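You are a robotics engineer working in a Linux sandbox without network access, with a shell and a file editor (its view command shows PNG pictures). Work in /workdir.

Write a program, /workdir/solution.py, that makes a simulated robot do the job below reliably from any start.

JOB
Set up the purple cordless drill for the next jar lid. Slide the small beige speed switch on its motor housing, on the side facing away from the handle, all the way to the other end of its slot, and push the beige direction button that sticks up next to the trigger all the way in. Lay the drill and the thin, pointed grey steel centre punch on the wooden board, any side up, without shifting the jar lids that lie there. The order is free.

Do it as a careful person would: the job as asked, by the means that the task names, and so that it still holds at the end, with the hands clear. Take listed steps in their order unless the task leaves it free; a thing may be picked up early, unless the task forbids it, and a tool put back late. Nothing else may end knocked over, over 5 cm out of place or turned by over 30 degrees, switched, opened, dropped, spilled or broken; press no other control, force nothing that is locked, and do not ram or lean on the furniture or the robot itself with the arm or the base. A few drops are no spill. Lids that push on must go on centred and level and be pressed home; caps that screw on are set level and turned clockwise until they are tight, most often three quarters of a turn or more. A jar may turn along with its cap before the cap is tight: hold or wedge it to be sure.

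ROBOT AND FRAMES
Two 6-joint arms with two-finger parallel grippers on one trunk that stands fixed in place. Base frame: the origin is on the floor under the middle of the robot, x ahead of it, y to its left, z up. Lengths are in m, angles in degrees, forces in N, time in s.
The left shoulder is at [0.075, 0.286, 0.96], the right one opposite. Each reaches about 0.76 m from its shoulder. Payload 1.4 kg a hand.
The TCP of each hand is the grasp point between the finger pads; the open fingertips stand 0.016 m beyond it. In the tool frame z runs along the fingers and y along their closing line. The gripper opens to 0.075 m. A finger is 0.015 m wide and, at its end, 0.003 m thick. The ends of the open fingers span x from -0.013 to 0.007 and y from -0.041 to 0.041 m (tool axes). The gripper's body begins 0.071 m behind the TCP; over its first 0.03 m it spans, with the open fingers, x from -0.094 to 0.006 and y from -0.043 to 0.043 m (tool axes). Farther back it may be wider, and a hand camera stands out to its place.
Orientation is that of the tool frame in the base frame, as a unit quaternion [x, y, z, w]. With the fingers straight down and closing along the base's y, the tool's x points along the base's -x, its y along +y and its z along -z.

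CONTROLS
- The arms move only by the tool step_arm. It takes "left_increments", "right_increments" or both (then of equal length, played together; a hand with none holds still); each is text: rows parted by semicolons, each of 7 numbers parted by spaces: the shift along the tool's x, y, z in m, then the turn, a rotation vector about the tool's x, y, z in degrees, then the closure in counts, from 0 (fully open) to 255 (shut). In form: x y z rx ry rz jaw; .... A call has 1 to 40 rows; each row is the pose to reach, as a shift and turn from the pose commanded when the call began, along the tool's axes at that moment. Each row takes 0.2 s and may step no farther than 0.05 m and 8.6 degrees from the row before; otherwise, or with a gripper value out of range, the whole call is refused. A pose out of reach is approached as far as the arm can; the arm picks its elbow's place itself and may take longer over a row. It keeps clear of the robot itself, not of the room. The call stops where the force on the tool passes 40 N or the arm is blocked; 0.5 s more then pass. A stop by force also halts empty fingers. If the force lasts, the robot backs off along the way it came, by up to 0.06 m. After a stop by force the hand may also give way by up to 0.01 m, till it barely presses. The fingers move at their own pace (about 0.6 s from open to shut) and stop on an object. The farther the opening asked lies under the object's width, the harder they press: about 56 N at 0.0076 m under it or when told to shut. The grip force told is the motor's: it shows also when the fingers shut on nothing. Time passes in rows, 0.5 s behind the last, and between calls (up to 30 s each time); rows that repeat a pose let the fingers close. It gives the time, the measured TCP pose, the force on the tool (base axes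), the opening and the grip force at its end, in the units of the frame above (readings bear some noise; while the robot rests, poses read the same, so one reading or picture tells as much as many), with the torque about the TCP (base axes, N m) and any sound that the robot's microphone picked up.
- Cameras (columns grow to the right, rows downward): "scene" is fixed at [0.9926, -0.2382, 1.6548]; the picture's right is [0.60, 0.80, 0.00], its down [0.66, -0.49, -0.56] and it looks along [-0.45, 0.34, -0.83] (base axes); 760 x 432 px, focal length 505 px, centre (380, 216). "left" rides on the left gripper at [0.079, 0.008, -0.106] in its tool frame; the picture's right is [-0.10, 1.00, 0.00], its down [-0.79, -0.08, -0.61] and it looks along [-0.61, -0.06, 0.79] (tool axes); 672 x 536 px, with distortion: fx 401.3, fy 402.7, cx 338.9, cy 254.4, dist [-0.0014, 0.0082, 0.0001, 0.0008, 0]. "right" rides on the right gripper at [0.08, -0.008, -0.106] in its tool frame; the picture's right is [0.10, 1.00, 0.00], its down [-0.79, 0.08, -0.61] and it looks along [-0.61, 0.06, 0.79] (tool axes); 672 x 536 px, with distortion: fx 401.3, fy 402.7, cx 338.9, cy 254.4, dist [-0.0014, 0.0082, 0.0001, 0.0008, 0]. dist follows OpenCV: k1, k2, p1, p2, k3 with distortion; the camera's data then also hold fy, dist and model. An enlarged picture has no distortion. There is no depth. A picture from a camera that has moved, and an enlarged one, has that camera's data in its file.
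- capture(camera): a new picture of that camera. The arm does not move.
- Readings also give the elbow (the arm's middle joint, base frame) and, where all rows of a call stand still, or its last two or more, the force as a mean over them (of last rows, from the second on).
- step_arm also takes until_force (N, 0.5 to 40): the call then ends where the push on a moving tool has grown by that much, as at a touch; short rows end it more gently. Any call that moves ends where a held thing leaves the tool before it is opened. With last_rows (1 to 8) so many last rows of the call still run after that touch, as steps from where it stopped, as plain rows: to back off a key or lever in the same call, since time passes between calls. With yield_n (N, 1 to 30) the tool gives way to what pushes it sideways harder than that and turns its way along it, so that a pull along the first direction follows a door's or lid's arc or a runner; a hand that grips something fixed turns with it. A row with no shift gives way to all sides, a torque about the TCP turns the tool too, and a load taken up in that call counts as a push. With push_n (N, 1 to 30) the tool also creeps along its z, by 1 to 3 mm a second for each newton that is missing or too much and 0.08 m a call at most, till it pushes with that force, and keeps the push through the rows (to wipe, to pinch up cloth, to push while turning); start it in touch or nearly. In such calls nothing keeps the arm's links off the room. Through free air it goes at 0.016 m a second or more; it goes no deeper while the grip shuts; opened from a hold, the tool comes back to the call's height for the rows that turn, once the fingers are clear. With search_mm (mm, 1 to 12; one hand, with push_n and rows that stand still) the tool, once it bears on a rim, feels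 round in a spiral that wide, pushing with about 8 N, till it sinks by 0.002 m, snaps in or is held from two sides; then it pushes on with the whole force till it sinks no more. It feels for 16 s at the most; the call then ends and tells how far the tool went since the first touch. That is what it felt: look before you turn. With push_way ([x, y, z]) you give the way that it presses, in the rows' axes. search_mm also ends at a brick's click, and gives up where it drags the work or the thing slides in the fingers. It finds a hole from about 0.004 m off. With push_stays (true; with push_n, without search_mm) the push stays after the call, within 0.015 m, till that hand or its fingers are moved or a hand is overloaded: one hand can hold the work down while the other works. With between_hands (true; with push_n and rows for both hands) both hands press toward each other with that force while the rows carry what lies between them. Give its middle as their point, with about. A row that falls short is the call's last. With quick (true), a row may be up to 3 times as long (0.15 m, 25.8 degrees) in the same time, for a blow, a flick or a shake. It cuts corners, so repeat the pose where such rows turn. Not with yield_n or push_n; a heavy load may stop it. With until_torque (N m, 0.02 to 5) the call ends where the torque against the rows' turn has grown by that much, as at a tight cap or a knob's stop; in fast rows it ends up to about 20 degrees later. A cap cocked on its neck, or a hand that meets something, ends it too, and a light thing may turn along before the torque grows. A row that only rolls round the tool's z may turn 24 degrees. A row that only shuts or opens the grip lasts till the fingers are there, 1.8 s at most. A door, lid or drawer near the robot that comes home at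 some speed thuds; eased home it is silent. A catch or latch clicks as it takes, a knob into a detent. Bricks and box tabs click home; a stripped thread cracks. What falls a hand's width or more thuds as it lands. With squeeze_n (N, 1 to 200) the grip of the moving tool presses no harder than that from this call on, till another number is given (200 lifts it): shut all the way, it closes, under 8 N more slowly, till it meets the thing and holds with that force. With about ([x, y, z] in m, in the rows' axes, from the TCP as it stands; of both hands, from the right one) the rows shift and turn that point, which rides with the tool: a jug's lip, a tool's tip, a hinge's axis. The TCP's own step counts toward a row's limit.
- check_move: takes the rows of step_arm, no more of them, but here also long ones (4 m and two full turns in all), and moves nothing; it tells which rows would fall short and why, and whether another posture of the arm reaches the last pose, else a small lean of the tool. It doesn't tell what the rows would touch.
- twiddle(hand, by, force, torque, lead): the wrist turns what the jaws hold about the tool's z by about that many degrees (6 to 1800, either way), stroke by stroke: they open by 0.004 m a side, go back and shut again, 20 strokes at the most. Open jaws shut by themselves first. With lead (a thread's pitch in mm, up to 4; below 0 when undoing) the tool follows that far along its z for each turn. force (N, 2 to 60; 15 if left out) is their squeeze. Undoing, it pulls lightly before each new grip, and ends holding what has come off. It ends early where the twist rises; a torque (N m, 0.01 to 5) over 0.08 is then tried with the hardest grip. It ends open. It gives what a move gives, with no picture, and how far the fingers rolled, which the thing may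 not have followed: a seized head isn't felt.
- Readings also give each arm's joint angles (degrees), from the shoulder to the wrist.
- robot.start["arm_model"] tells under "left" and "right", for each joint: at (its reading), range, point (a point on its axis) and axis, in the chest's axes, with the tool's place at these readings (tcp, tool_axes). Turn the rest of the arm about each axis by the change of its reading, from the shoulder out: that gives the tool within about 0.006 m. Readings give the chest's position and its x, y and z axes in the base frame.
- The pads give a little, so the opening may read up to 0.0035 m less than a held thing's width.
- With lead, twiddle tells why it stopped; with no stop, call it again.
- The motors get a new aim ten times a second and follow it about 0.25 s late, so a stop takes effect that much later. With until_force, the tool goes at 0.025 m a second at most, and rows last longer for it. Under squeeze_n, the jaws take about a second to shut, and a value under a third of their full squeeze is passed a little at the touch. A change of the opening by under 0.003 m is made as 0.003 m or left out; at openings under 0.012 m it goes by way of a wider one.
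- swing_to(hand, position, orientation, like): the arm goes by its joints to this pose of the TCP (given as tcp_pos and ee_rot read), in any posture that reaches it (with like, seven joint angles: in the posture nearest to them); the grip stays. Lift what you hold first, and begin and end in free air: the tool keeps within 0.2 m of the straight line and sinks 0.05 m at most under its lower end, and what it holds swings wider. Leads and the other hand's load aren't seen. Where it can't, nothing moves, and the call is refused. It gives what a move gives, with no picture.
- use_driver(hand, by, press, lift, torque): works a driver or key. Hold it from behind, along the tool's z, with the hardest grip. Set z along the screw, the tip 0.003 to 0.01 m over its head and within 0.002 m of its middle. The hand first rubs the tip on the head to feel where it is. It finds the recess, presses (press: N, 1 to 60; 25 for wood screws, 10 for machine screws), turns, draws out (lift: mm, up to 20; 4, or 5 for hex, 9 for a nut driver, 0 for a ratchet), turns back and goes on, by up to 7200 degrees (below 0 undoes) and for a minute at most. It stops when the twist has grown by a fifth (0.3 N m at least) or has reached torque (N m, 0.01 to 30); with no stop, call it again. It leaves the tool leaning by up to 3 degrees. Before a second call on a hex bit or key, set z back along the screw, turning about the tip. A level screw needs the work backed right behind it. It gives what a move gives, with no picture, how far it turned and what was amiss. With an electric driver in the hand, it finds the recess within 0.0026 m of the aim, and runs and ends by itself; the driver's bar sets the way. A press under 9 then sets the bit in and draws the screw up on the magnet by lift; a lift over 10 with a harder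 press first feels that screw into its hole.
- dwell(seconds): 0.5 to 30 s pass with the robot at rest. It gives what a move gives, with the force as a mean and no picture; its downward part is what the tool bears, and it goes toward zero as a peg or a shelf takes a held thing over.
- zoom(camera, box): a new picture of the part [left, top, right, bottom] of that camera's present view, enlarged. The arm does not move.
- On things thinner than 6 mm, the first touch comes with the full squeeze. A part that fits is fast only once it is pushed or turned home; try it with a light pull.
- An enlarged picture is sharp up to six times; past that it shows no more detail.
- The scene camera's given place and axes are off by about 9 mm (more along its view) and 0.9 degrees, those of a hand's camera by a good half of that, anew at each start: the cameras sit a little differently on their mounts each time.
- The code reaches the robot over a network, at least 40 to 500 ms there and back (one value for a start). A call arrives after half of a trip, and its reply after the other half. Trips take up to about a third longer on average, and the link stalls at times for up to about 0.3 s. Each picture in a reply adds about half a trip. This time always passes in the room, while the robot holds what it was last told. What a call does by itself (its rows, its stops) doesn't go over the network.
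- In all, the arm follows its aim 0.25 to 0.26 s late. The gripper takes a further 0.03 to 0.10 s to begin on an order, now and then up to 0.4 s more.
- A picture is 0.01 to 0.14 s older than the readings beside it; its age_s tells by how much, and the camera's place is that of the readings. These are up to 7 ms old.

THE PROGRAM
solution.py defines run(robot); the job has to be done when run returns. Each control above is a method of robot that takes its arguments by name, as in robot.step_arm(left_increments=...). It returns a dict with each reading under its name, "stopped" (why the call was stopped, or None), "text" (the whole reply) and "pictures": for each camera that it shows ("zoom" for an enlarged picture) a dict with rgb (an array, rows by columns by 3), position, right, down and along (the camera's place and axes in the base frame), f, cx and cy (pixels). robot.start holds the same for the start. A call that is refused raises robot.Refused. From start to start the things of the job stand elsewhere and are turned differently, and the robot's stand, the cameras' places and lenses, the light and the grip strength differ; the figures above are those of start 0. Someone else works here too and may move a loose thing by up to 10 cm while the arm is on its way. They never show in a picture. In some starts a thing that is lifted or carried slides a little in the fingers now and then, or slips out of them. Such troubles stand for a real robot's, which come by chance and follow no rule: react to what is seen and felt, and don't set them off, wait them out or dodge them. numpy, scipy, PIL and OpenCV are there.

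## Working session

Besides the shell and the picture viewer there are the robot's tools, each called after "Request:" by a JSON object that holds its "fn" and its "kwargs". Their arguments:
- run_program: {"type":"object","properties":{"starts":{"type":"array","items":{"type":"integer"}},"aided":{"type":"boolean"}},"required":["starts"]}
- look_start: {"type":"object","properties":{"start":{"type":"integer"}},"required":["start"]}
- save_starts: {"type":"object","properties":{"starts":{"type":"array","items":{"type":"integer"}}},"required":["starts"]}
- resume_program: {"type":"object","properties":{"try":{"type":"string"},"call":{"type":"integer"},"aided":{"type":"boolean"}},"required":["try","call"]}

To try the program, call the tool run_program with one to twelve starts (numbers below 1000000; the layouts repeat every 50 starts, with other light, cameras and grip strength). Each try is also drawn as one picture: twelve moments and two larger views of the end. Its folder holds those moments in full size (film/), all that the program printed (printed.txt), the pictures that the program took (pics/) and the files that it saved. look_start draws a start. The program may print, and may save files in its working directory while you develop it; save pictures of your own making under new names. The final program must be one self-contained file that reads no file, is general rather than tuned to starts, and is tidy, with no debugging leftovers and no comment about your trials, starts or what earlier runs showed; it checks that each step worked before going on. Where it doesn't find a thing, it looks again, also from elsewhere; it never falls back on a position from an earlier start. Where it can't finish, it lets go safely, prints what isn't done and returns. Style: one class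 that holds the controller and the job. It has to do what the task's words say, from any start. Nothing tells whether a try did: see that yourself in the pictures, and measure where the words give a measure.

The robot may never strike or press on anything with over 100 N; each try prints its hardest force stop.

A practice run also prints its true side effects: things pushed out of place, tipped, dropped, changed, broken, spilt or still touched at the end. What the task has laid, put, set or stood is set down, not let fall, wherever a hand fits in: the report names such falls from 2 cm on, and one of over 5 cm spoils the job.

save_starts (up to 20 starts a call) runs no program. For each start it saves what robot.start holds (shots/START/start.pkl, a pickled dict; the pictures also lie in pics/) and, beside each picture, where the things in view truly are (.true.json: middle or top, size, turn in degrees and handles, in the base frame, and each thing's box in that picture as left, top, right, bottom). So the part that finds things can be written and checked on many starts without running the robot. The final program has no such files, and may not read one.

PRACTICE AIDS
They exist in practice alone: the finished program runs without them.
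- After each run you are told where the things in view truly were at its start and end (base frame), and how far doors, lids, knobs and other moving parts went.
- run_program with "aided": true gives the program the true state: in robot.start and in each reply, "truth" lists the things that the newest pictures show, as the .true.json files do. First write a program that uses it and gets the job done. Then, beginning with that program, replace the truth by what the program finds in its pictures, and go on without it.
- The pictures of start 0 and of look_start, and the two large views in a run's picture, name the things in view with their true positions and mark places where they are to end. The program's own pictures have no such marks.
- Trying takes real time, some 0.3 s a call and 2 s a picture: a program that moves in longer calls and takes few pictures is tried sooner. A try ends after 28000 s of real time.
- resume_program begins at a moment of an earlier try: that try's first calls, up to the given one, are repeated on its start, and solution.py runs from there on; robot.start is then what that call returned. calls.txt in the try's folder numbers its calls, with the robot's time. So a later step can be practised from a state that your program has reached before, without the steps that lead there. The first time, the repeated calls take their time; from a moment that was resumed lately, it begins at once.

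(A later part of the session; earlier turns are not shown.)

```bash
cd /workdir/dev && ls && wc -l src/* z_debug.py && cat build.sh && cat src/g_job.py
```

```text
all18.sh
base.py
build.sh
cams.pkl
e1.py
e10.py
e11.py
e2.py
e3.py
e4.py
e5.py
e6.py
e7.py
e8.py
e9.py
fpar.json
kin.py
lab.py
lib.py
mk.sh
mkpunch.py
model.py
mont.py
par.json
punchset
src
t1.py
t10.py
t11.py
t12.py
t13.py
t14.py
t15.py
t16.py
t17.py
t18.py
t19.py
t2.py
t20.py
t21.py
t22.py
t23.py
t24.py
t25.py
t26.py
t27.py
t28.py
t29.py
t3.py
t30.py
t31.py
t32.py
t33.py
t34.py
t35.py
t36.py
t37.py
t38.py
t39.py
t4.py
t40.py
t41.py
t42.py
t5.py
t6.py
t7.py
t8.py
t9.py
tab.py
tab2.py
vis.py
vw.py
z_debug.py
  103 src/a_geometry.py
   89 src/b_arm.py
  219 src/c_vision.py
   58 src/d_things.py
  264 src/e_find.py
  490 src/f_plan.py
  392 src/g_job.py
   66 z_debug.py
 1681 total
#!/bin/bash
cd /workdir/dev
if [ "$1" = final ]; then cat src/[a-y]_*.py > ../solution.py; else cat src/[a-y]_*.py z_debug.py $2 > ../solution.py; fi
python3 -m py_compile ../solution.py && wc -l ../solution.py
# ------------------------------------------------------------------------------------------- the job

FREE, LOADED, GENTLE = 0.035, 0.018, 0.008  # the length of a row
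NEAR, CLOSE = 0.045, 0.018  # how far back along its fingers a hand takes its closer looks
HOLD_FORCE = 20
PRESS_FORCES = (12, 18, 24, 30)
SLIDE_FORCES = (12, 17, 22, 27, 32)
MOST_STEPS = 18


def stepped(ways, stride):
    """Rows no longer than stride through the same number of poses for each hand."""
    rows = []
    for starts, ends in zip(ways.swapaxes(0, 1), ways.swapaxes(0, 1)[1:]):
        longest = max(length(spot(ends - starts)).max(), 0.28 * length(spin_of(inverse(starts) @ ends)).max())
        shares = np.linspace(0, 1, int(longest / stride) + 2)[1:]
        rows.append([between(start, end, shares) for start, end in zip(starts, ends)])
    return np.concatenate(rows, 1)


class DrillJob:
    """Controls the robot and does the job: look, plan, do one step, and look again."""

    def __init__(self, robot):
        self.robot = robot
        self.readings = robot.start
        self.skew = {hand: identity() for hand in HANDS}  # how each wrist is truly turned against its reading
        self.command = {hand: self.tool(hand) for hand in HANDS}
        self.opening = {hand: FULL_OPENING for hand in HANDS}
        self.mount = {}  # how far each hand's camera sits from its given place, in the tool frame
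        self.scene_correction = None
        self.scene = SimpleNamespace(board=None, lids=[], poses={}, failures={hand: [] for hand in HANDS},
                                     obstacles=fixed_obstacles())
        self.at_work = {}  # the thing that each hand is near
        self.button_in = False
        self.switch_way = -1  # along the drill's x
        self.switch_seen = self.switch_over = False

    # ---- moving

    def tool(self, hand):
        read = make_pose(self.readings[hand + "_tcp_pos"], Rotation.from_quat(self.readings[hand + "_ee_rot"]))
        return read @ self.skew[hand]

    def arm(self, hand):
        return arm_balls(hand, self.tool(hand) @ inverse(self.skew[hand]), self.opening[hand])

    def move(self, ways, stride):
        """Command one hand or both through poses."""
        rows = stepped(np.array([[self.command[hand], *way] for hand, way in ways.items()]), stride)
        for first in range(0, rows.shape[1], 40):
            increments = {}
            for hand, poses in zip(ways, rows[:, first:first + 40]):
                steps = self.skew[hand] @ inverse(self.command[hand]) @ poses @ inverse(self.skew[hand])
                closure = round(255 * (1 - self.opening[hand] / FULL_OPENING))
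                increments[hand + "_increments"] = "; ".join(
                    " ".join(f"{value:.5f}" for value in row) + f" {closure}"
                    for row in np.c_[spot(steps), np.degrees(spin_of(steps))])
                self.command[hand] = poses[-1]
            self.readings = self.robot.step_arm(**increments)
            if self.readings["stopped"]:
                self.command.update({hand: self.tool(hand) for hand in ways})
                raise RuntimeError(f"a move was stopped: {self.readings['stopped']}")

    def set_opening(self, hand, opening):
        if opening != self.opening[hand]:
            self.opening[hand] = opening
            self.move({hand: [self.command[hand]]}, FREE)

    def reach(self, hand, goal, stride, tolerance):
        """Bring a free hand to a pose. The soft arm stops short, so what is left is commanded again."""
        for _ in range(4):
            self.move({hand: [goal]}, stride)
            self.command[hand] = self.tool(hand)
            missing = length(spot(goal - self.command[hand]))
            if missing < tolerance or missing > 0.025:
                break
        if missing > tolerance + 0.006:
            raise RuntimeError(f"the {hand} hand stays {1000 * missing:.0f} mm off its aim")

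    def travel(self, hand, goal):
        if length(goal - self.tool(hand)).max() > 0.2 or length(spot(goal - self.tool(hand))) > 0.03:
            self.move({hand: plan_travel(self.scene, hand, self.tool(hand), goal, self.opening[hand],
                                         self.arm(OTHER[hand]))}, FREE)
            self.command[hand] = self.tool(hand)

    def touch_down(self, hand):
        """Lower a hand till it, or what it holds, rests on what is under it, and leave it barely pressing."""
        stalled = 0
        for _ in range(14):
            height = self.tool(hand)[2, 3]
            self.move({hand: [shift(z=-0.005) @ self.command[hand]]}, GENTLE)
            stalled = stalled + 1 if height - self.tool(hand)[2, 3] < 0.002 else 0
            if stalled >= 2 and self.tool(hand)[2, 3] - self.command[hand][2, 3] > 0.008:
                self.move({hand: [shift(z=-0.003) @ self.tool(hand)]}, GENTLE)
                return
        raise RuntimeError(f"the {hand} hand finds nothing to rest on")

    # ---- looking

    def view_of(self, camera, picture):
        """A picture with its camera set right and the robot marked as hidden."""
        if camera == "scene":
            view = make_view(picture, identity() if self.scene_correction is None else self.scene_correction)
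        else:
            tool = self.tool(camera)
            read = tool @ inverse(self.skew[camera])
            view = make_view(picture, tool @ shift(*-self.mount.get(camera, np.zeros(3))) @ inverse(read))
            hide_parts(view, gripper_parts(self.readings[camera + "_width"]), tool, 6 if camera in self.mount else 30)
        for hand in HANDS:
            if hand != camera:
                hide_balls(view, self.arm(hand))
        if camera == "scene" and self.scene_correction is not None:
            hide_parts(view, [PLATFORM, MAST], identity(), 3)
        return view

    def capture(self, camera):
        return self.view_of(camera, self.robot.capture(camera=camera)["pictures"][camera])

    def close_up(self, camera, view, point):
        """A sharp view of what lies round a point."""
        if camera != "scene":
            return view
        size = np.array(view.hidden.shape[::-1])
        half = np.array([0.11, 0.08]) / pixel_size(view, point)
        middle = np.clip(project(view, point), half, size - half)
        box = np.r_[middle - half, middle + half].astype(int).tolist()
        return self.view_of(camera, self.robot.zoom(camera=camera, box=box)["pictures"]["zoom"])

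    def park(self, choice):
        eye = np.array(self.robot.start["pictures"]["scene"]["position"])
        for hand in sorted(HANDS, key=lambda hand: -OUTWARD[hand] * self.tool(hand)[1, 3]):
            poses = parking_poses(hand, eye)
            elsewhere = poses[length(spot(poses - poses[0])) > 0.15]
            self.skew[hand] = identity()
            self.command[hand] = self.tool(hand)
            self.travel(hand, (poses, elsewhere)[choice][0])
            self.set_opening(hand, FULL_OPENING)

    def viewpoints(self):
        """Ever more views of the table: from the fixed camera with the arms out of its way, then from the hands."""
        for choice in (0, 1):
            self.park(choice)
            if self.scene_correction is None:
                self.scene_correction = camera_correction(self.capture("scene"))
            yield "scene", self.capture("scene")
        for hand in HANDS:
            for heading, radius in ((-40, 0.3), (-10, 0.3), (20, 0.3), (-45, 0.45), (-15, 0.45), (15, 0.45)):
                place = shift(*arm_base(hand)[:2], 1.0) @ turn(Z, OUTWARD[hand] * heading) @ shift(x=radius)
                self.travel(hand, place @ pointing(0, 100 * (radius - 0.45)))
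                yield hand, self.capture(hand)
            self.park(0)

    def find_punch(self, camera, view, board):
        """The bar that looks most like the punch; one that lies where the punch should be needs less proof."""
        def credit(guess):
            return 0.12 * ("punch" in self.scene.poses and length(spot(guess - self.scene.poses["punch"])) < 0.04)

        best, best_quality = None, 0.26
        for guess in sorted(punch_guesses(view, board), key=credit, reverse=True)[:12]:
            found = fit_punch(self.close_up(camera, view, spot(guess)), guess, 0.02)
            if found.seen > 0.5 and found.quality + credit(guess) > best_quality:
                centre = resting_place(view, board, spot(found.pose), PUNCH_HALF_HEIGHT)
                best, best_quality = flat(*centre, yaw_of(found.pose)), found.quality + credit(guess)
            if best_quality > 0.38:
                break
        return best

    def survey(self):
        """Find the board, the lids, the drill and the punch, and where the table is free."""
        board = drill = punch = None
        views = []
        for camera, view in self.viewpoints():
            views.append(view)
            board = find_board(view) if board is None else board
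            drill = find_drill(view, board) if drill is None else drill
            if drill is not None:
                hide_parts(view, DRILL, drill, 2)
            if board is not None:
                punch = self.find_punch(camera, view, board) if punch is None else punch
            missing = [name for name, pose in (("board", board), ("drill", drill), ("punch", punch)) if pose is None]
            if not missing:
                self.park(0)
                self.scene = make_scene(self.scene, views, board, drill, punch)
                return
        raise RuntimeError("can't find the " + " and the ".join(missing))

    def calibrate(self, hand):
        """Find out how a hand's camera sits, from where it sees its own fingertips."""
        if hand in self.mount:
            return
        for pose in poses_before_bare_table(self.scene, hand):
            self.travel(hand, pose)
            tool = self.tool(hand)
            found = fit_fingertips(make_view(self.robot.capture(camera=hand)["pictures"][hand], identity()), tool)
            if found.quality > 0.75:
                self.mount[hand] = spot(inverse(tool) @ found.pose)
                return
        raise RuntimeError(f"can't make out the {hand} fingertips")

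    def look_from(self, hand, thing, guess, tool, back):
        """Look at a thing from so far back along the fingers from a tool pose in its frame.

        That the thing lies level tells how the wrist is skewed.
        """
        self.reach(hand, guess @ tool @ shift(z=-back), LOADED, 0.001 + back / 15)
        view = self.capture(hand)
        found = thing.fit(view, guess, 0.036 if back == STANDOFF else 0.012)
        if found.quality < thing.least_quality or found.seen < 0.25:
            raise RuntimeError(f"the {thing.name} isn't where it was seen")
        now = self.tool(hand)
        righting = make_pose(spot(now), Rotation.from_rotvec(np.cross(found.pose[:3, 2], UP))) @ shift(*-spot(now))
        self.skew[hand] = self.skew[hand] @ inverse(now) @ righting @ now
        self.command[hand] = self.tool(hand)
        return SimpleNamespace(pose=righting @ found.pose, view=view, pose_in_view=found.pose)

    def approach(self, hand, thing, tool, opening):
        """Bring a hand near a tool pose in a thing's frame, guided by its camera; returns the last look."""
        self.calibrate(hand)
        pose = self.scene.poses[thing.name]
        self.at_work[hand] = thing
        self.travel(hand, pose @ tool @ shift(z=-STANDOFF))
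        self.set_opening(hand, opening)
        pose = self.look_from(hand, thing, pose, tool, STANDOFF).pose
        return self.look_from(hand, thing, pose, tool, NEAR)

    def board_has_moved(self, carry):
        view = self.capture("scene")
        for pose in hanging_poses(carry.thing, carry.grip, self.tool(carry.hand)):
            hide_parts(view, carry.thing.parts, pose, 6)
        found = fit_board(view, self.scene.board)
        corners = [on_level(view.eye, apply(pose, BOARD[0].corners), BOARD_TOP) for pose in (found.pose, self.scene.board)]
        return found.seen > 0.25 and (found.quality < 0.4 or length(corners[0] - corners[1]).max() > 0.02)

    # ---- handling

    def holds(self, hand, thing):
        return self.opening[hand] == 0 and thing.held_width[0] < self.readings[hand + "_width"] < thing.held_width[1]

    def take(self, hand, thing, tool):
        """Grip a thing with this tool pose in its frame; returns the thing's pose."""
        pose = self.approach(hand, thing, tool, thing.opening).pose
        self.reach(hand, shift(z=thing.check_lift) @ pose @ tool, GENTLE, 0.002)
        if thing.check_lift:
            self.touch_down(hand)
        self.set_opening(hand, 0.0)
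        if not self.holds(hand, thing):
            raise RuntimeError(f"the fingers missed the {thing.name}")
        return pose

    def withdraw(self):
        """Set down what the hands hold, and draw them back along their fingers."""
        while self.at_work:
            hand, thing = self.at_work.popitem()
            if self.holds(hand, thing):
                with suppress(RuntimeError):
                    self.touch_down(hand)
                self.set_opening(hand, thing.opening)
            with suppress(RuntimeError):
                self.move({hand: [self.tool(hand) @ shift(z=-STANDOFF)]}, LOADED)

    def bear(self, carry, start, end):
        """Lead a gripped thing between two places on its route, counted in legs, with the arm braced against its weight."""
        places = np.linspace(start, end, int(6 * abs(end - start)) + 2)[1:]
        stances = np.array([np.interp(places, np.arange(4), values) for values in carry.route.T]).T
        tools = tool_of(carry.grip, stances)
        loads = carry.load * np.clip(3 * np.minimum(places, 3 - places), 0, 1)
        centres = apply(hanging_poses(carry.thing, carry.grip, tools)[:, 0], carry.thing.mass_centre)
        self.move({carry.hand: bent(carry.hand, tools, np.outer(loads, UP), centres)}, LOADED)
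        if not self.holds(carry.hand, carry.thing):
            raise RuntimeError(f"the {carry.thing.name} slipped out of the fingers")

    def carry(self, carry):
        """Take a thing and bring it down on its goal; if anything gets in the way, back to where it was."""
        hand, thing, grip, route = carry.hand, carry.thing, carry.grip, carry.route
        tool = tool_on(grip, route[0, 4])
        pose = self.take(hand, thing, tool)
        error = stance_of(grip, pose, route[0, 4]) - route[0]
        error[2:4] = (apply(self.tool(hand), grip.pinch)[2] - route[0, 2], (error[3] + 180) % 360 - 180)
        route[:2] += error
        route[3, 2] += 0.008
        try:
            self.bear(carry, 0, 2)
            if carry.load and self.board_has_moved(carry):
                raise RuntimeError("the board has been moved")
            self.bear(carry, 2, 3)
        except RuntimeError:
            if self.holds(hand, thing):
                places = np.linspace(0, 3, 31)
                pinches = np.array([np.interp(places, np.arange(4), values) for values in route.T[:3]]).T
                self.bear(carry, places[length(pinches - spot(self.tool(hand))).argmin()], 0)
            raise
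        self.scene.poses[thing.name] = carry.goal

    def press_button(self):
        """Push the direction button with shut fingers, ever harder till it is seen to be in."""
        plan = plan_press(self.scene, self.scene.poses["drill"])
        hand, tool = plan.hand, plan.tool
        seen = self.approach(hand, DRILL_THING, tool, 0.0)
        for force in PRESS_FORCES:
            if not button_sticks_up(seen.view, seen.pose_in_view):
                break
            drill = self.look_from(hand, DRILL_THING, seen.pose, tool, CLOSE).pose
            above, pushed = drill @ tool @ shift(z=-0.005), shift(z=-BUTTON_TRAVEL / 1000) @ drill @ tool
            self.reach(hand, above, GENTLE, 0.001)
            self.move({hand: [pushed, bent(hand, pushed, -force * UP, apply(pushed, FINGERTIP))]}, GENTLE)
            self.move({hand: [pushed, above]}, GENTLE)
            seen = self.look_from(hand, DRILL_THING, drill, tool, NEAR)
        if button_sticks_up(seen.view, seen.pose_in_view):
            raise RuntimeError("the direction button didn't go in")
        self.button_in = True

    def switch_is_there(self, seen):
        """Whether the speed switch is at the other end of its slot from where it was first seen."""
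        position = switch_position(seen.view, seen.pose_in_view)
        if not self.switch_seen:
            self.switch_seen, self.switch_way = True, -1 if position < SWITCH_TRAVEL / 2 else 1
        return (SWITCH_TRAVEL - position if self.switch_way < 0 else position) < 2.5

    def slide_switch(self):
        """One hand holds the drill down by its handle; the other pushes the switch, ever harder till it is seen to be over."""
        way = self.switch_way
        plan = plan_slide(self.scene, self.scene.poses["drill"], way)
        hand, holder, tool = plan.hand, OTHER[plan.hand], plan.tool
        self.calibrate(hand)
        self.take(holder, DRILL_THING, tool_on(FROM_BATTERY, plan.hold_tilt))
        gripping = self.command[holder]
        holding = bent(holder, gripping, -HOLD_FORCE * UP)
        self.move({holder: [holding]}, GENTLE)
        seen = self.approach(hand, DRILL_THING, tool, 0.0)
        for force in SLIDE_FORCES:
            if self.switch_is_there(seen) or self.switch_way != way:
                break
            drill = self.look_from(hand, DRILL_THING, seen.pose, tool, CLOSE).pose
            beside, start, end = drill @ shift([0, 0, 0.016 * way], [0.003, 0, 0]) @ tool
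            point, lean = apply(drill, (0.014, 0.09, 0)), -(1 + force / 6) * drill[:3, 1]
            push = way * force * drill[:3, 0] + lean
            self.reach(hand, beside, GENTLE, 0.001)
            self.move({hand: [bent(hand, start, lean / 2, point), bent(hand, end, push, point)],
                       holder: [holding, bent(holder, holding, -0.5 * push, point)]}, GENTLE)
            self.move({hand: [end, beside], holder: [holding, holding]}, GENTLE)
            seen = self.look_from(hand, DRILL_THING, drill, tool, NEAR)
        self.switch_over = self.switch_is_there(seen)
        self.move({holder: [gripping]}, GENTLE)
        if not self.switch_over and self.switch_way == way:
            raise RuntimeError("the speed switch didn't go over")

    # ---- deciding

    def left_to_do(self):
        placed = {thing.name: thing.name in self.scene.poses and np.isfinite(goal_risk(self.scene, thing, self.scene.poses[thing.name]))
                  for thing in (DRILL_THING, PUNCH_THING)}
        steps = {"slide the speed switch": self.switch_over, "push the direction button": self.button_in,
                 "lay the drill on the board": placed["drill"], "lay the punch on the board": placed["punch"]}
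        return [step for step, done in steps.items() if not done]

    def do_next_step(self):
        """Do what comes next in the scene as it is now; returns False if nothing is left."""
        scene, work = self.scene, (not self.button_in, 0 if self.switch_over else self.switch_way)
        if goal_risk(scene, PUNCH_THING, scene.poses["punch"]) > 8:
            self.carry(plan_punch(scene, plan_drill(without(scene, PUNCH_THING), *work)))
            return True
        plan = plan_drill(scene, *work)
        if plan.first:
            self.carry(plan.first)
        elif not self.button_in:
            self.press_button()
        elif not self.switch_over:
            self.slide_switch()
        elif plan.last:
            self.carry(plan.last)
        else:
            return False
        return True

    def run(self):
        for _ in range(MOST_STEPS):
            try:
                self.survey()
                if not self.do_next_step():
                    break
            except (RuntimeError, self.robot.Refused) as trouble:
                print(f"Trouble: {trouble}.")
                for hand in self.at_work:
                    self.scene.failures[hand].append(self.tool(hand))
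            self.withdraw()
        undone = self.left_to_do()
        print("Not done: " + ", ".join(undone) + "." if undone else "The job is done.")


def run(robot):
    DrillJob(robot).run()
```

```bash
cd /workdir/dev && cat src/a_geometry.py src/b_arm.py src/c_vision.py src/d_things.py
```

```text
"""Set a cordless drill's speed switch and direction button, and lay it and a centre punch on a board.

Poses are 4 x 4 arrays, and most functions also take whole stacks of them. Lengths are in m and
angles in degrees; only the shapes of things are written in mm.
"""
import copy
from contextlib import suppress
from types import SimpleNamespace

import cv2
import numpy as np
from scipy import ndimage
from scipy.spatial import ConvexHull
from scipy.spatial.transform import Rotation

# ---------------------------------------------------------------------------------------- geometry

X, Y, Z = 0, 1, 2
UP = np.array([0.0, 0.0, 1.0])
FINGERS_DOWN = np.diag([-1.0, 1.0, -1.0, 1.0])


def identity(shape=()):
    return np.broadcast_to(np.eye(4), shape + (4, 4)).copy()


def shift(x=0.0, y=0.0, z=0.0):
    offset = np.stack(np.broadcast_arrays(x, y, z), -1)
    pose = identity(offset.shape[:-1])
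    pose[..., :3, 3] = offset
    return pose


def turn(axis, degrees):
    angle = np.radians(degrees)
    pose = identity(np.shape(angle))
    i, j = (axis + 1) % 3, (axis + 2) % 3
    pose[..., i, i] = pose[..., j, j] = np.cos(angle)
    pose[..., j, i], pose[..., i, j] = np.sin(angle), -np.sin(angle)
    return pose


def make_pose(position, rotation):
    pose = shift(*position)
    pose[:3, :3] = rotation.as_matrix()
    return pose


def flat(x, y, z, yaw):
    return shift(x, y, z) @ turn(Z, yaw)


def pointing(heading, tilt, side=0.0):
    """The tool with its fingers leaning by tilt toward heading, and by side across it."""
    return turn(Z, heading) @ turn(X, side) @ turn(Y, -np.asarray(tilt)) @ FINGERS_DOWN


def inverse(pose):
    return np.linalg.inv(pose)


def spot(pose):
    return pose[..., :3, 3]


def yaw_of(pose):
    return np.degrees(np.arctan2(pose[..., 1, 0], pose[..., 0, 0]))


def spin_of(pose):
    """The pose's rotation vector, in radians."""
    return Rotation.from_matrix(pose[..., :3, :3]).as_rotvec()


def apply(pose, points):
    points = np.asarray(points, float)
    if points.ndim == 1:
        return pose[..., :3, :3] @ points + spot(pose)
    return points @ np.swapaxes(pose[..., :3, :3], -1, -2) + spot(pose)[..., None, :]


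def length(vectors):
    return np.linalg.norm(vectors, axis=-1)


def unit(vectors):
    return vectors / np.maximum(length(vectors), 1e-12)[..., None]


def between(start, end, shares):
    """Poses on the straight way from start to end."""
    shares = np.asarray(shares, float)[:, None]
    spin = Rotation.from_rotvec(shares * spin_of(inverse(start) @ end))
    poses = shift(*(spot(start) + shares * (spot(end) - spot(start))).T)
    poses[:, :3, :3] = start[:3, :3] @ spin.as_matrix()
    return poses


def combinations(*values):
    """Every combination of the given values, as one flat array for each."""
    return [grid.ravel() for grid in np.meshgrid(*values, indexing="ij")]


# ------------------------------------------------------------------------------------------- robot

HANDS = ("left", "right")
OTHER = {"left": "right", "right": "left"}
OUTWARD = {"left": 1.0, "right": -1.0}
SHOULDER, UPPER_ARM, FOREARM, WRIST, FOREARM_CRANK = 0.02, 0.264, 0.2522, 0.074, 13.76
WRIST_TO_TCP = np.array([0.0439, 0.0, 0.1663])
JOINT_AXES = (Z, Y, Y, Y, X, Z)
JOINT_LOW = np.array([-145.0, -60.0, -90.0, -88.0, -88.0, -118.0])
JOINT_HIGH = np.array([145.0, 118.0, 161.0, 88.0, 88.0, 118.0])
JOINT_STIFFNESS = np.array([80.0, 80.0, 80.0, 10.0, 10.0, 10.0])  # N m / rad
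FULL_OPENING = 0.075
HAND_CAMERA = np.array([0.08, 0.0, -0.106])


def arm_base(hand):
    return np.array([0.06, 0.3 * OUTWARD[hand], 0.96])


def solve_joints(hand, tool):
    """Joint angles for tool poses, and how much farther the arm could still stretch."""
    x, y, z = np.moveaxis(apply(tool, -WRIST_TO_TCP) - arm_base(hand), -1, 0)
    heading = np.arctan2(y, x)
    axes = tool[..., :3, :3]
    ahead = np.cos(heading)[..., None] * axes[..., 0, :] + np.sin(heading)[..., None] * axes[..., 1, :]
    across = np.cos(heading)[..., None] * axes[..., 1, :] - np.sin(heading)[..., None] * axes[..., 0, :]
    pitch = np.arctan2(-axes[..., 2, 2], ahead[..., 2])
    yaw = -np.arcsin(np.clip(across[..., 2], -1, 1))
    roll = np.arctan2(across[..., 0], across[..., 1])
    out, up = np.hypot(x, y) - SHOULDER - WRIST * np.cos(pitch), z + WRIST * np.sin(pitch)
    span = np.hypot(out, up)
    elbow = np.arccos(np.clip((span**2 - UPPER_ARM**2 - FOREARM**2) / (2 * UPPER_ARM * FOREARM), -1, 1))
    shoulder = np.arctan2(out, up) - np.arctan2(FOREARM * np.sin(elbow), UPPER_ARM + FOREARM * np.cos(elbow))
    wrist = pitch + np.radians(90 - FOREARM_CRANK) - shoulder - elbow
    return np.degrees(np.stack([heading, shoulder, elbow, wrist, yaw, roll], -1)), UPPER_ARM + FOREARM - span


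def joint_frames(hand, joints):
    """The frames of the six joints and, last, of the tool."""
    links = (shift(*arm_base(hand)), shift(x=SHOULDER), shift(z=UPPER_ARM),
             shift(z=FOREARM) @ turn(Y, FOREARM_CRANK), shift(z=WRIST), identity())
    frames = [identity()]
    for link, axis, angle in zip(links, JOINT_AXES, np.moveaxis(joints, -1, 0)):
        frames.append(frames[-1] @ link @ turn(axis, angle))
    return frames[1:] + [frames[-1] @ shift(*WRIST_TO_TCP)]


def bent(hand, tool, force, point=None):
    """The pose to command so that the soft arm, resting at tool, exerts force at point."""
    joints = solve_joints(hand, tool)[0]
    frames = joint_frames(hand, joints)
    point = spot(tool) if point is None else point
    torques = [np.sum(np.cross(point - spot(frame), force) * frame[..., :3, axis], -1)
               for frame, axis in zip(frames, JOINT_AXES)]
    yielded = joints + np.degrees(np.stack(torques, -1) / JOINT_STIFFNESS)
    return tool @ inverse(frames[-1]) @ joint_frames(hand, yielded)[-1]


def hand_balls(opening):
    """Balls (x, y, z, radius) in the tool frame that cover the hand, the two fingertips first."""
    half = 500 * opening
    finger = [(0, 1 + half, 12, 4), (2, 3 + half, -12, 5), (-25, 3 + half, -12, 5), (-6, 9 + half, -40, 12),
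              (-44, 9 + half, -42, 12), (-4, 40, -74, 16), (-44, 40, -74, 16), (-84, 40, -74, 16)]
    balls = [(x, side * y, z, r) for x, y, z, r in finger for side in (-1, 1)]
    balls += [(-4, 0, -76, 14), (-84, 0, -76, 14), (-44, 0, -112, 35), (-44, 0, -166, 42),
              (15, 0, -125, 10), (50, 0, -125, 10), (85, 0, -115, 25)]
    return np.array(balls) / 1000


def moved_balls(pose, balls):
    centres = apply(pose, balls[:, :3])
    return np.concatenate([centres, np.broadcast_to(balls[:, 3:], centres.shape[:-1] + (1,))], -1)


def arm_balls(hand, tool, opening):
    """Balls in the base frame that cover the whole arm."""
    frames = joint_frames(hand, solve_joints(hand, tool)[0])
    upper_arm = [(0, 0, UPPER_ARM * share, 0.04) for share in np.linspace(0, 1, 6)]
    forearm = [(0.055 * (share - 1), 0, FOREARM * share, 0.043) for share in np.linspace(0.1, 1, 6)]
    wrist = [(0, 0, 0.035, 0.04), (-0.06, 0, WRIST, 0.04)]
    chain = [moved_balls(frame, np.array(balls)) for frame, balls in zip(frames[1:], (upper_arm, forearm, wrist))]
    return np.concatenate(chain + [moved_balls(tool, hand_balls(opening))], -2)


def ball_gap(first, second):
    apart = length(first[..., :, None, :3] - second[..., None, :, :3])
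    return (apart - first[..., :, None, 3] - second[..., None, :, 3]).min((-1, -2))


# ------------------------------------------------------------------------- fitting shapes to pictures

# A tint is (log brightness, purpleness, warmth), against the table top.
TINT_OF_LOG_RGB = np.array([[1 / 3, 1 / 3, 1 / 3], [1, -2, 1], [1, 0, -1]], np.float32)
TINT_WEIGHTS = np.array([1.0, 1.5, 1.2])
TINTS = {"table": (0, 0, 0), "purple": (-1.0, 0.6, -0.3), "black": (-1.5, 0, 0), "grey": (-0.45, 0, 0.1),
         "beige": (-0.2, -0.2, 0.6), "wood": (-0.8, -0.1, 1.0), "steel": (-1.0, 0, 0), "unknown": (np.nan,) * 3}


def solid(tint, points):
    """A convex part of a thing, from its corners in mm."""
    hull = ConvexHull(np.asarray(points, float) / 1000)
    face, corner = np.nonzero(hull.neighbors > np.arange(len(hull.neighbors))[:, None])
    ends = np.c_[hull.simplices[face, (corner + 1) % 3], hull.simplices[face, (corner + 2) % 3]]
    return SimpleNamespace(tint=tint, corners=hull.points[hull.vertices], faces=hull.equations,
                           planes=np.unique(hull.equations.round(6), axis=0), edges=hull.points[ends],
                           edge_faces=np.c_[face, hull.neighbors[face, corner]])


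def moved_parts(pose, parts):
    return [solid(part.tint, 1000 * apply(pose, part.corners)) for part in parts]


def block(x, y, z, rounding=0.0):
    bevels = np.c_[tuple(combinations((0, 1), (0, 1), (0, 1)))][1:]
    signs = 2 * np.c_[tuple(combinations((0, 1), (0, 1), (0, 1)))] - 1
    corners = np.c_[tuple(combinations(x, y, z))]
    return (corners[:, None] + rounding * signs[:, None] * (unit(bevels) - 1)).reshape(-1, 3)


def lathe(profile, y=0.0, sides=24):
    """A body turned about a line along x, from (x, radius) pairs."""
    angles = np.arange(sides) * 2 * np.pi / sides
    return [(x, y + radius * np.cos(a), radius * np.sin(a)) for x, radius in profile for a in angles]


def loft(sections):
    """A body along y, from oval sections (y, rear x, front x, half height)."""
    angles = np.arange(20) * np.pi / 10
    return [((rear + front + (front - rear) * np.cos(a)) / 2, y, half * np.sin(a))
            for y, rear, front, half in sections for a in angles]


def outline(part, eye, step):
    """Evenly spaced points on a part's outline as seen from eye, and their outward normals."""
    facing = part.faces[:, :3] @ eye + part.faces[:, 3] > 0
    start, end = part.edges[facing[part.edge_faces[:, 0]] != facing[part.edge_faces[:, 1]]].swapaxes(0, 1)
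    lengths = length(end - start)
    along = np.arange(step / 2, lengths.sum(), step)
    edge = np.minimum(np.searchsorted(np.cumsum(lengths), along), len(lengths) - 1)
    points = end[edge] + (start - end)[edge] * ((np.cumsum(lengths)[edge] - along) / lengths[edge])[:, None]
    normals = unit(np.cross((end - start)[edge], points - eye))
    return points, normals * np.sign(np.sum(normals * (points - part.corners.mean(0)), 1))[:, None]


def entry(part, eye, points):
    """At which share of the way from eye to each point the ray enters the part; inf if it misses."""
    slopes = (points - eye) @ part.planes[:, :3].T
    shares = -(part.planes[:, :3] @ eye + part.planes[:, 3]) / np.where(np.abs(slopes) < 1e-12, 1e-12, slopes)
    enters = np.where(slopes < 0, shares, -np.inf).max(1)
    return np.where(enters < np.where(slopes >= 0, shares, np.inf).min(1), enters, np.inf)


def contour(view, parts, pose, step, ground):
    """The visible edges of a thing: points, normals, the change of tint across them, and their part."""
    eye = apply(inverse(pose), view.eye)
    outlines = [outline(part, eye, step) for part in parts]
    points, normals = (np.vstack(side) for side in zip(*outlines))
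    owner = np.repeat(np.arange(len(parts)), [len(found) for found, _ in outlines])
    inside = np.array([entry(part, eye, points - 0.0005 * normals) for part in parts])
    outside = np.array([entry(part, eye, points + 0.0005 * normals) for part in parts])
    tints = np.array([TINTS[part.tint] for part in parts])
    beyond = np.where(np.isfinite(outside.min(0))[:, None], tints[outside.argmin(0)], TINTS[ground])
    change = (beyond - tints[owner]) * TINT_WEIGHTS
    keep = (inside.argmin(0) == owner) & np.isfinite(inside.min(0)) & (length(change) > 0.2)
    keep &= (outside.min(0) - 1) * length(points - eye) > -0.004
    return apply(pose, points[keep]), normals[keep] @ pose[:3, :3].T, unit(change[keep]) * TINT_WEIGHTS, owner[keep]


def make_view(picture, correction):
    """A picture with its camera, which is moved by correction from where it is said to be."""
    axes = Rotation.from_matrix(np.array([picture["right"], picture["down"], picture["along"]], float).T)
    camera = correction @ make_pose(picture["position"], axes)
    return SimpleNamespace(rgb=picture["rgb"], eye=spot(camera), axes=camera[:3, :3], lens=picture.get("dist"),
                           focal=np.array([picture["f"], picture.get("fy", picture["f"])]),
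                           centre=np.array([picture["cx"], picture["cy"]]) - 0.5,
                           hidden=np.zeros(picture["rgb"].shape[:2], np.uint8), blurs={})


def project(view, points):
    local = (points - view.eye) @ view.axes
    plane = local[..., :2] / np.maximum(local[..., 2:], 1e-3)
    if view.lens is not None:
        k1, k2, p1, p2, k3 = view.lens
        x, y = plane[..., 0], plane[..., 1]
        r = np.minimum(x * x + y * y, 2)
        radial = 1 + r * (k1 + r * (k2 + r * k3))
        plane = np.stack([x * radial + 2 * p1 * x * y + p2 * (r + 2 * x * x),
                          y * radial + 2 * p2 * x * y + p1 * (r + 2 * y * y)], -1)
    return np.clip(plane * view.focal + view.centre, -2e4, 2e4)


def on_level(eye, points, height):
    """Where the rays from eye through points meet a level plane."""
    return eye + (points - eye) * (height - eye[..., 2:]) / np.minimum((points - eye)[..., 2:], -1e-3)


def pixel_size(view, point):
    return length(point - view.eye) / view.focal[0]


def hide_parts(view, parts, pose, margin):
    """Mark what a thing covers as hidden, with a margin in pixels."""
    for part in parts:
        hull = cv2.convexHull(project(view, apply(pose, part.corners)).astype(np.int32))
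        cv2.fillConvexPoly(view.hidden, hull, 1)
        cv2.polylines(view.hidden, [hull], True, 1, 2 * margin + 1)


def hide_balls(view, balls):
    for ball, pixel in zip(balls, project(view, balls[:, :3])):
        depth = (ball[:3] - view.eye) @ view.axes[:, 2]
        if depth > 0.5 * length(ball[:3] - view.eye):
            radius = (ball[3] + 0.012) * view.focal[0] * length(ball[:3] - view.eye) / depth**2
            cv2.circle(view.hidden, tuple(pixel.astype(int).tolist()), int(radius), 1, -1)


def in_sight(view, pixels):
    column, row = np.moveaxis(np.round(pixels).astype(int), -1, 0)
    height, width = view.hidden.shape
    inside = (column >= 0) & (column < width) & (row >= 0) & (row < height)
    return inside & (view.hidden[np.clip(row, 0, height - 1), np.clip(column, 0, width - 1)] == 0)


def blurred(view, blur):
    blur = max(round(2 * blur) / 2, 0.5)
    if blur not in view.blurs:
        view.blurs[blur] = cv2.GaussianBlur(view.rgb.astype(np.float32) + 14, (0, 0), blur)
    return view.blurs[blur]


def tints_at(view, pixels, blur):
    return np.log(sample(blurred(view, blur), pixels)) @ TINT_OF_LOG_RGB.T


def sample(image, pixels):
    pixels = pixels.astype(np.float32)
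    return cv2.remap(image, pixels[..., 0], pixels[..., 1], cv2.INTER_LINEAR, borderMode=cv2.BORDER_REPLICATE)


def find_edges(view, points, normals, changes, span):
    """How far along its normal the best edge lies from each point, its strength, and what is in sight."""
    pixels = project(view, points)
    across = (project(view, points + 1e-3 * normals) - pixels) * 1e3
    scale = np.median(length(across))
    pitch = max(span / 14, 0.5 / scale)
    count = max(int(span / pitch), 4)
    offsets = np.arange(-count - 1, count + 2) * pitch
    lines = pixels[:, None] + across[:, None] * offsets[:, None]
    colours = sample(blurred(view, 0.8 * pitch * scale), lines)
    level = (cv2.GaussianBlur(colours, (25, 1), 5, borderType=cv2.BORDER_REPLICATE) + colours.mean(1)[:, None]) / 2
    slopes = np.einsum("ijk,ik->ij", (colours[:, 2:] - colours[:, :-2]) / level[:, 1:-1], changes @ TINT_OF_LOG_RGB)
    offsets = offsets[1:-1]
    best = np.clip((slopes * np.exp(-0.75 * (offsets / (count * pitch))**2)).argmax(1), 1, len(offsets) - 2)
    before, top, after = (slopes[np.arange(len(points)), best + k] for k in (-1, 0, 1))
    peak = (top >= before) & (top >= after) & (top > 0)
    refined = np.where(peak, 0.5 * (before - after) / np.minimum(before - 2 * top + after, -1e-9), 0)
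    seen = in_sight(view, lines[:, 0]) & in_sight(view, lines[:, -1])
    return offsets[best] + pitch * refined, np.where(peak & seen, top, 0), seen


def fit(view, parts, pose, spans, play, ground="table", step=0.002):
    """Move a thing till its edges lie on the picture's.

    spans: how far (mm) edges are looked for in each round. play: how far the first guess may be off,
    along x, y, z (m) and about them (rad). The result's quality is the share of the edges in sight
    that were met, and seen is the share that is in sight.
    """
    guess, prior = pose, np.diag(np.asarray(play, float)**-2)
    for span in np.asarray(spans) / 1000:
        points, normals, changes, _ = contour(view, parts, pose, step, ground)
        if len(points) < 10:
            return SimpleNamespace(pose=guess, quality=0.0, seen=0.0)
        offsets, strengths, seen = find_edges(view, points, normals, changes, span)
        pixel = pixel_size(view, points.mean(0))
        slopes = np.c_[normals, np.cross(points - spot(pose), normals)]
        so_far = np.r_[spot(pose) - spot(guess), spin_of(pose @ inverse(guess))]
        move = np.zeros(6)
        for share in (1.0, 0.6, 0.4, 0.3):
            spread = max(span * share, 0.8 * pixel)
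            weights = np.clip(strengths / 0.15, 0, 1) * np.exp(-0.5 * ((offsets - slopes @ move) / spread)**2)
            weighted = slopes.T * weights / (3 * spread)**2
            move = np.linalg.solve(weighted @ slopes + prior, weighted @ offsets - prior @ so_far)
        pose = make_pose(spot(pose) + move[:3], Rotation.from_rotvec(move[3:]) * Rotation.from_matrix(pose[:3, :3]))
    met = (np.abs(offsets - slopes @ move) < max(0.0005, pixel)) & (strengths > 0.05)
    return SimpleNamespace(pose=pose, quality=met.sum() / max(seen.sum(), 1), seen=seen.mean())


def search(view, parts, guesses, shifts, grain, ground="table", step=0.008):
    """Each guess, moved by the shift that gives the most contrast across its edges; the best first."""
    found = []
    for guess in guesses:
        points, normals, changes, _ = contour(view, parts, guess, step, ground)
        blur = 0.5 * grain / pixel_size(view, points.mean(0))
        pixels = project(view, points + shifts[:, None])
        across = project(view, points + 0.8 * grain * normals) - project(view, points)
        steps = tints_at(view, pixels + across, blur) - tints_at(view, pixels - across, blur)
        seen = in_sight(view, pixels)
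        contrast = np.clip(np.einsum("ijk,jk->ij", steps, changes), -0.3, 0.5) * seen
        scores = contrast.sum(1) / np.maximum(seen.sum(1), 0.7 * len(points) + 1)
        found.append((scores.max(), shift(*shifts[scores.argmax()]) @ guess))
    return [pose for _, pose in sorted(found, key=lambda item: -item[0])]


def level_shifts(radius, grain):
    steps = np.arange(-radius, radius + grain / 2, grain)
    return np.c_[tuple(combinations(steps, steps, [0.0]))]


# ------------------------------------------------------------------------------- shapes of the things

TABLE_TOP = 0.76
BOARD_HALF, BOARD_THICKNESS = np.array([0.205, 0.134]), 0.033
BOARD_TOP = TABLE_TOP + BOARD_THICKNESS
LID_RADIUS, LID_HEIGHT = 0.036, 0.016
DRILL_HALF_HEIGHT, PUNCH_HALF_HEIGHT = 0.033, 0.005
SWITCH_TRAVEL, BUTTON_TRAVEL = 9.0, 8.0  # mm


def switch_parts(slid):
    """The speed switch, slid by so many mm from the front end of its slot."""
    return [solid("beige", block((6.2 - slid, 22.2 - slid), (86.5, 92.1), (-6.4, 6.4), 1)),
            solid("beige", block((12.8 - slid, 15.6 - slid), (88, 95.1), (-8.5, 8.5), 1))]


def button_parts(pushed):
    """The direction button, pushed in by so many mm."""
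    return [solid("beige", block((1.1, 11.7), (25.3, 32.4), (8, 25.7 - pushed), 1.5))]


# The drill lies on its side: x runs toward the bit, y from the battery to the motor, z up.
BIT = solid("black", lathe([(114.2, 3.6), (209.5, 3.6)], 60.5, 8))
DRILL_BODY = [
    solid("black", lathe([(-67.1, 19.4), (-62.5, 25.1), (-57.2, 26.9), (-49.5, 28.4)], 60.5)),  # end cap
    solid("purple", lathe([(-49.5, 28.4), (-10.2, 28.2), (33.6, 27.7), (46.7, 24.9)], 60.5)),  # motor housing
    solid("grey", lathe([(46.7, 24.9), (64.7, 24.2), (69.7, 20.9)], 60.5)),  # collar
    solid("black", lathe([(69.7, 17.2), (96.1, 17.2), (100.2, 16.0)], 60.5, 16)),  # chuck
    solid("steel", lathe([(100.2, 16.0), (114.2, 11.5)], 60.5, 16)),  # nose
    BIT,
    solid("black", block((-46.8, 41.3), (48.5, 72.5), (23.1, 32.7), 3)),  # upper pad
    solid("black", block((-46.8, 41.3), (48.5, 72.5), (-32.7, -23.1), 3)),  # lower pad
    solid("purple", loft([(14.3, -20.9, 13.6, 20), (-20.4, -30.1, 13.2, 21), (-62.3, -43.8, 5.6, 20)])),  # handle
    solid("purple", loft([(14.3, -20.9, 13.6, 20), (40, -22, 24, 21)])),  # neck
    solid("purple", block((-45.1, 9.4), (-91.3, -65.7), (-19.9, 19.9), 2)),  # foot
    solid("black", block((-47.7, 35.8), (-124.5, -91.3), (-32.7, 32.7), 4)),  # battery
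    solid("grey", block((-48.2, 36.3), (-124.6, -121.5), (-33, 33), 1.5)),  # sole
    solid("beige", block((19.5, 31.9), (-1.5, 22.1), (-6.9, 6.9), 1.5)),  # trigger
]
DRILL = DRILL_BODY + switch_parts(SWITCH_TRAVEL / 2) + button_parts(BUTTON_TRAVEL / 2)
# The punch's frame lies in the middle of its shank, with x toward the point.
PUNCH = [solid("steel", lathe([(-34, 4.5), (-28, 5.7), (31, 5.7), (34, 5.0)], sides=6)),
         solid("steel", lathe([(34, 4.4), (68, 1.1)], sides=12))]
BOARD = [solid("wood", block((-205, 205), (-134, 134), (-33, 0)))]
PLATFORM = solid("black", block((-80, 161), (-431, 431), (799, 863)))  # carries the arms
MAST = solid("black", [(y, z, x) for x, y, z in lathe([(863, 25.5), (1500, 25.5)], -49, 16)])


def gripper_parts(opening):
    """The gripper in the tool frame; only its fingertips have a known outline."""
    tip = [(4.6, 0, 15.7), (-6.1, 0, 16), (5.5, 0.8, 16), (5.5, 2.7, 15.5), (-6.1, 2.7, 16),
           (6, 0, -12), (6, 7.15, -12), (-28.4, 0, -12), (-28.4, 7.15, -12)]
    root = np.vstack([block((-29, 7), (-1, 8), (-10, -9)), block((-94, 7), (-1, 26), (-69, -55))])
    fingers = [solid(tint, [(x, side * (y + 500 * opening), z) for x, y, z in corners])
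               for tint, corners in (("black", tip), ("unknown", root)) for side in (-1, 1)]
    return fingers + [solid("unknown", block((-94, 12), (-48, 48), (-85, -67)))]
```

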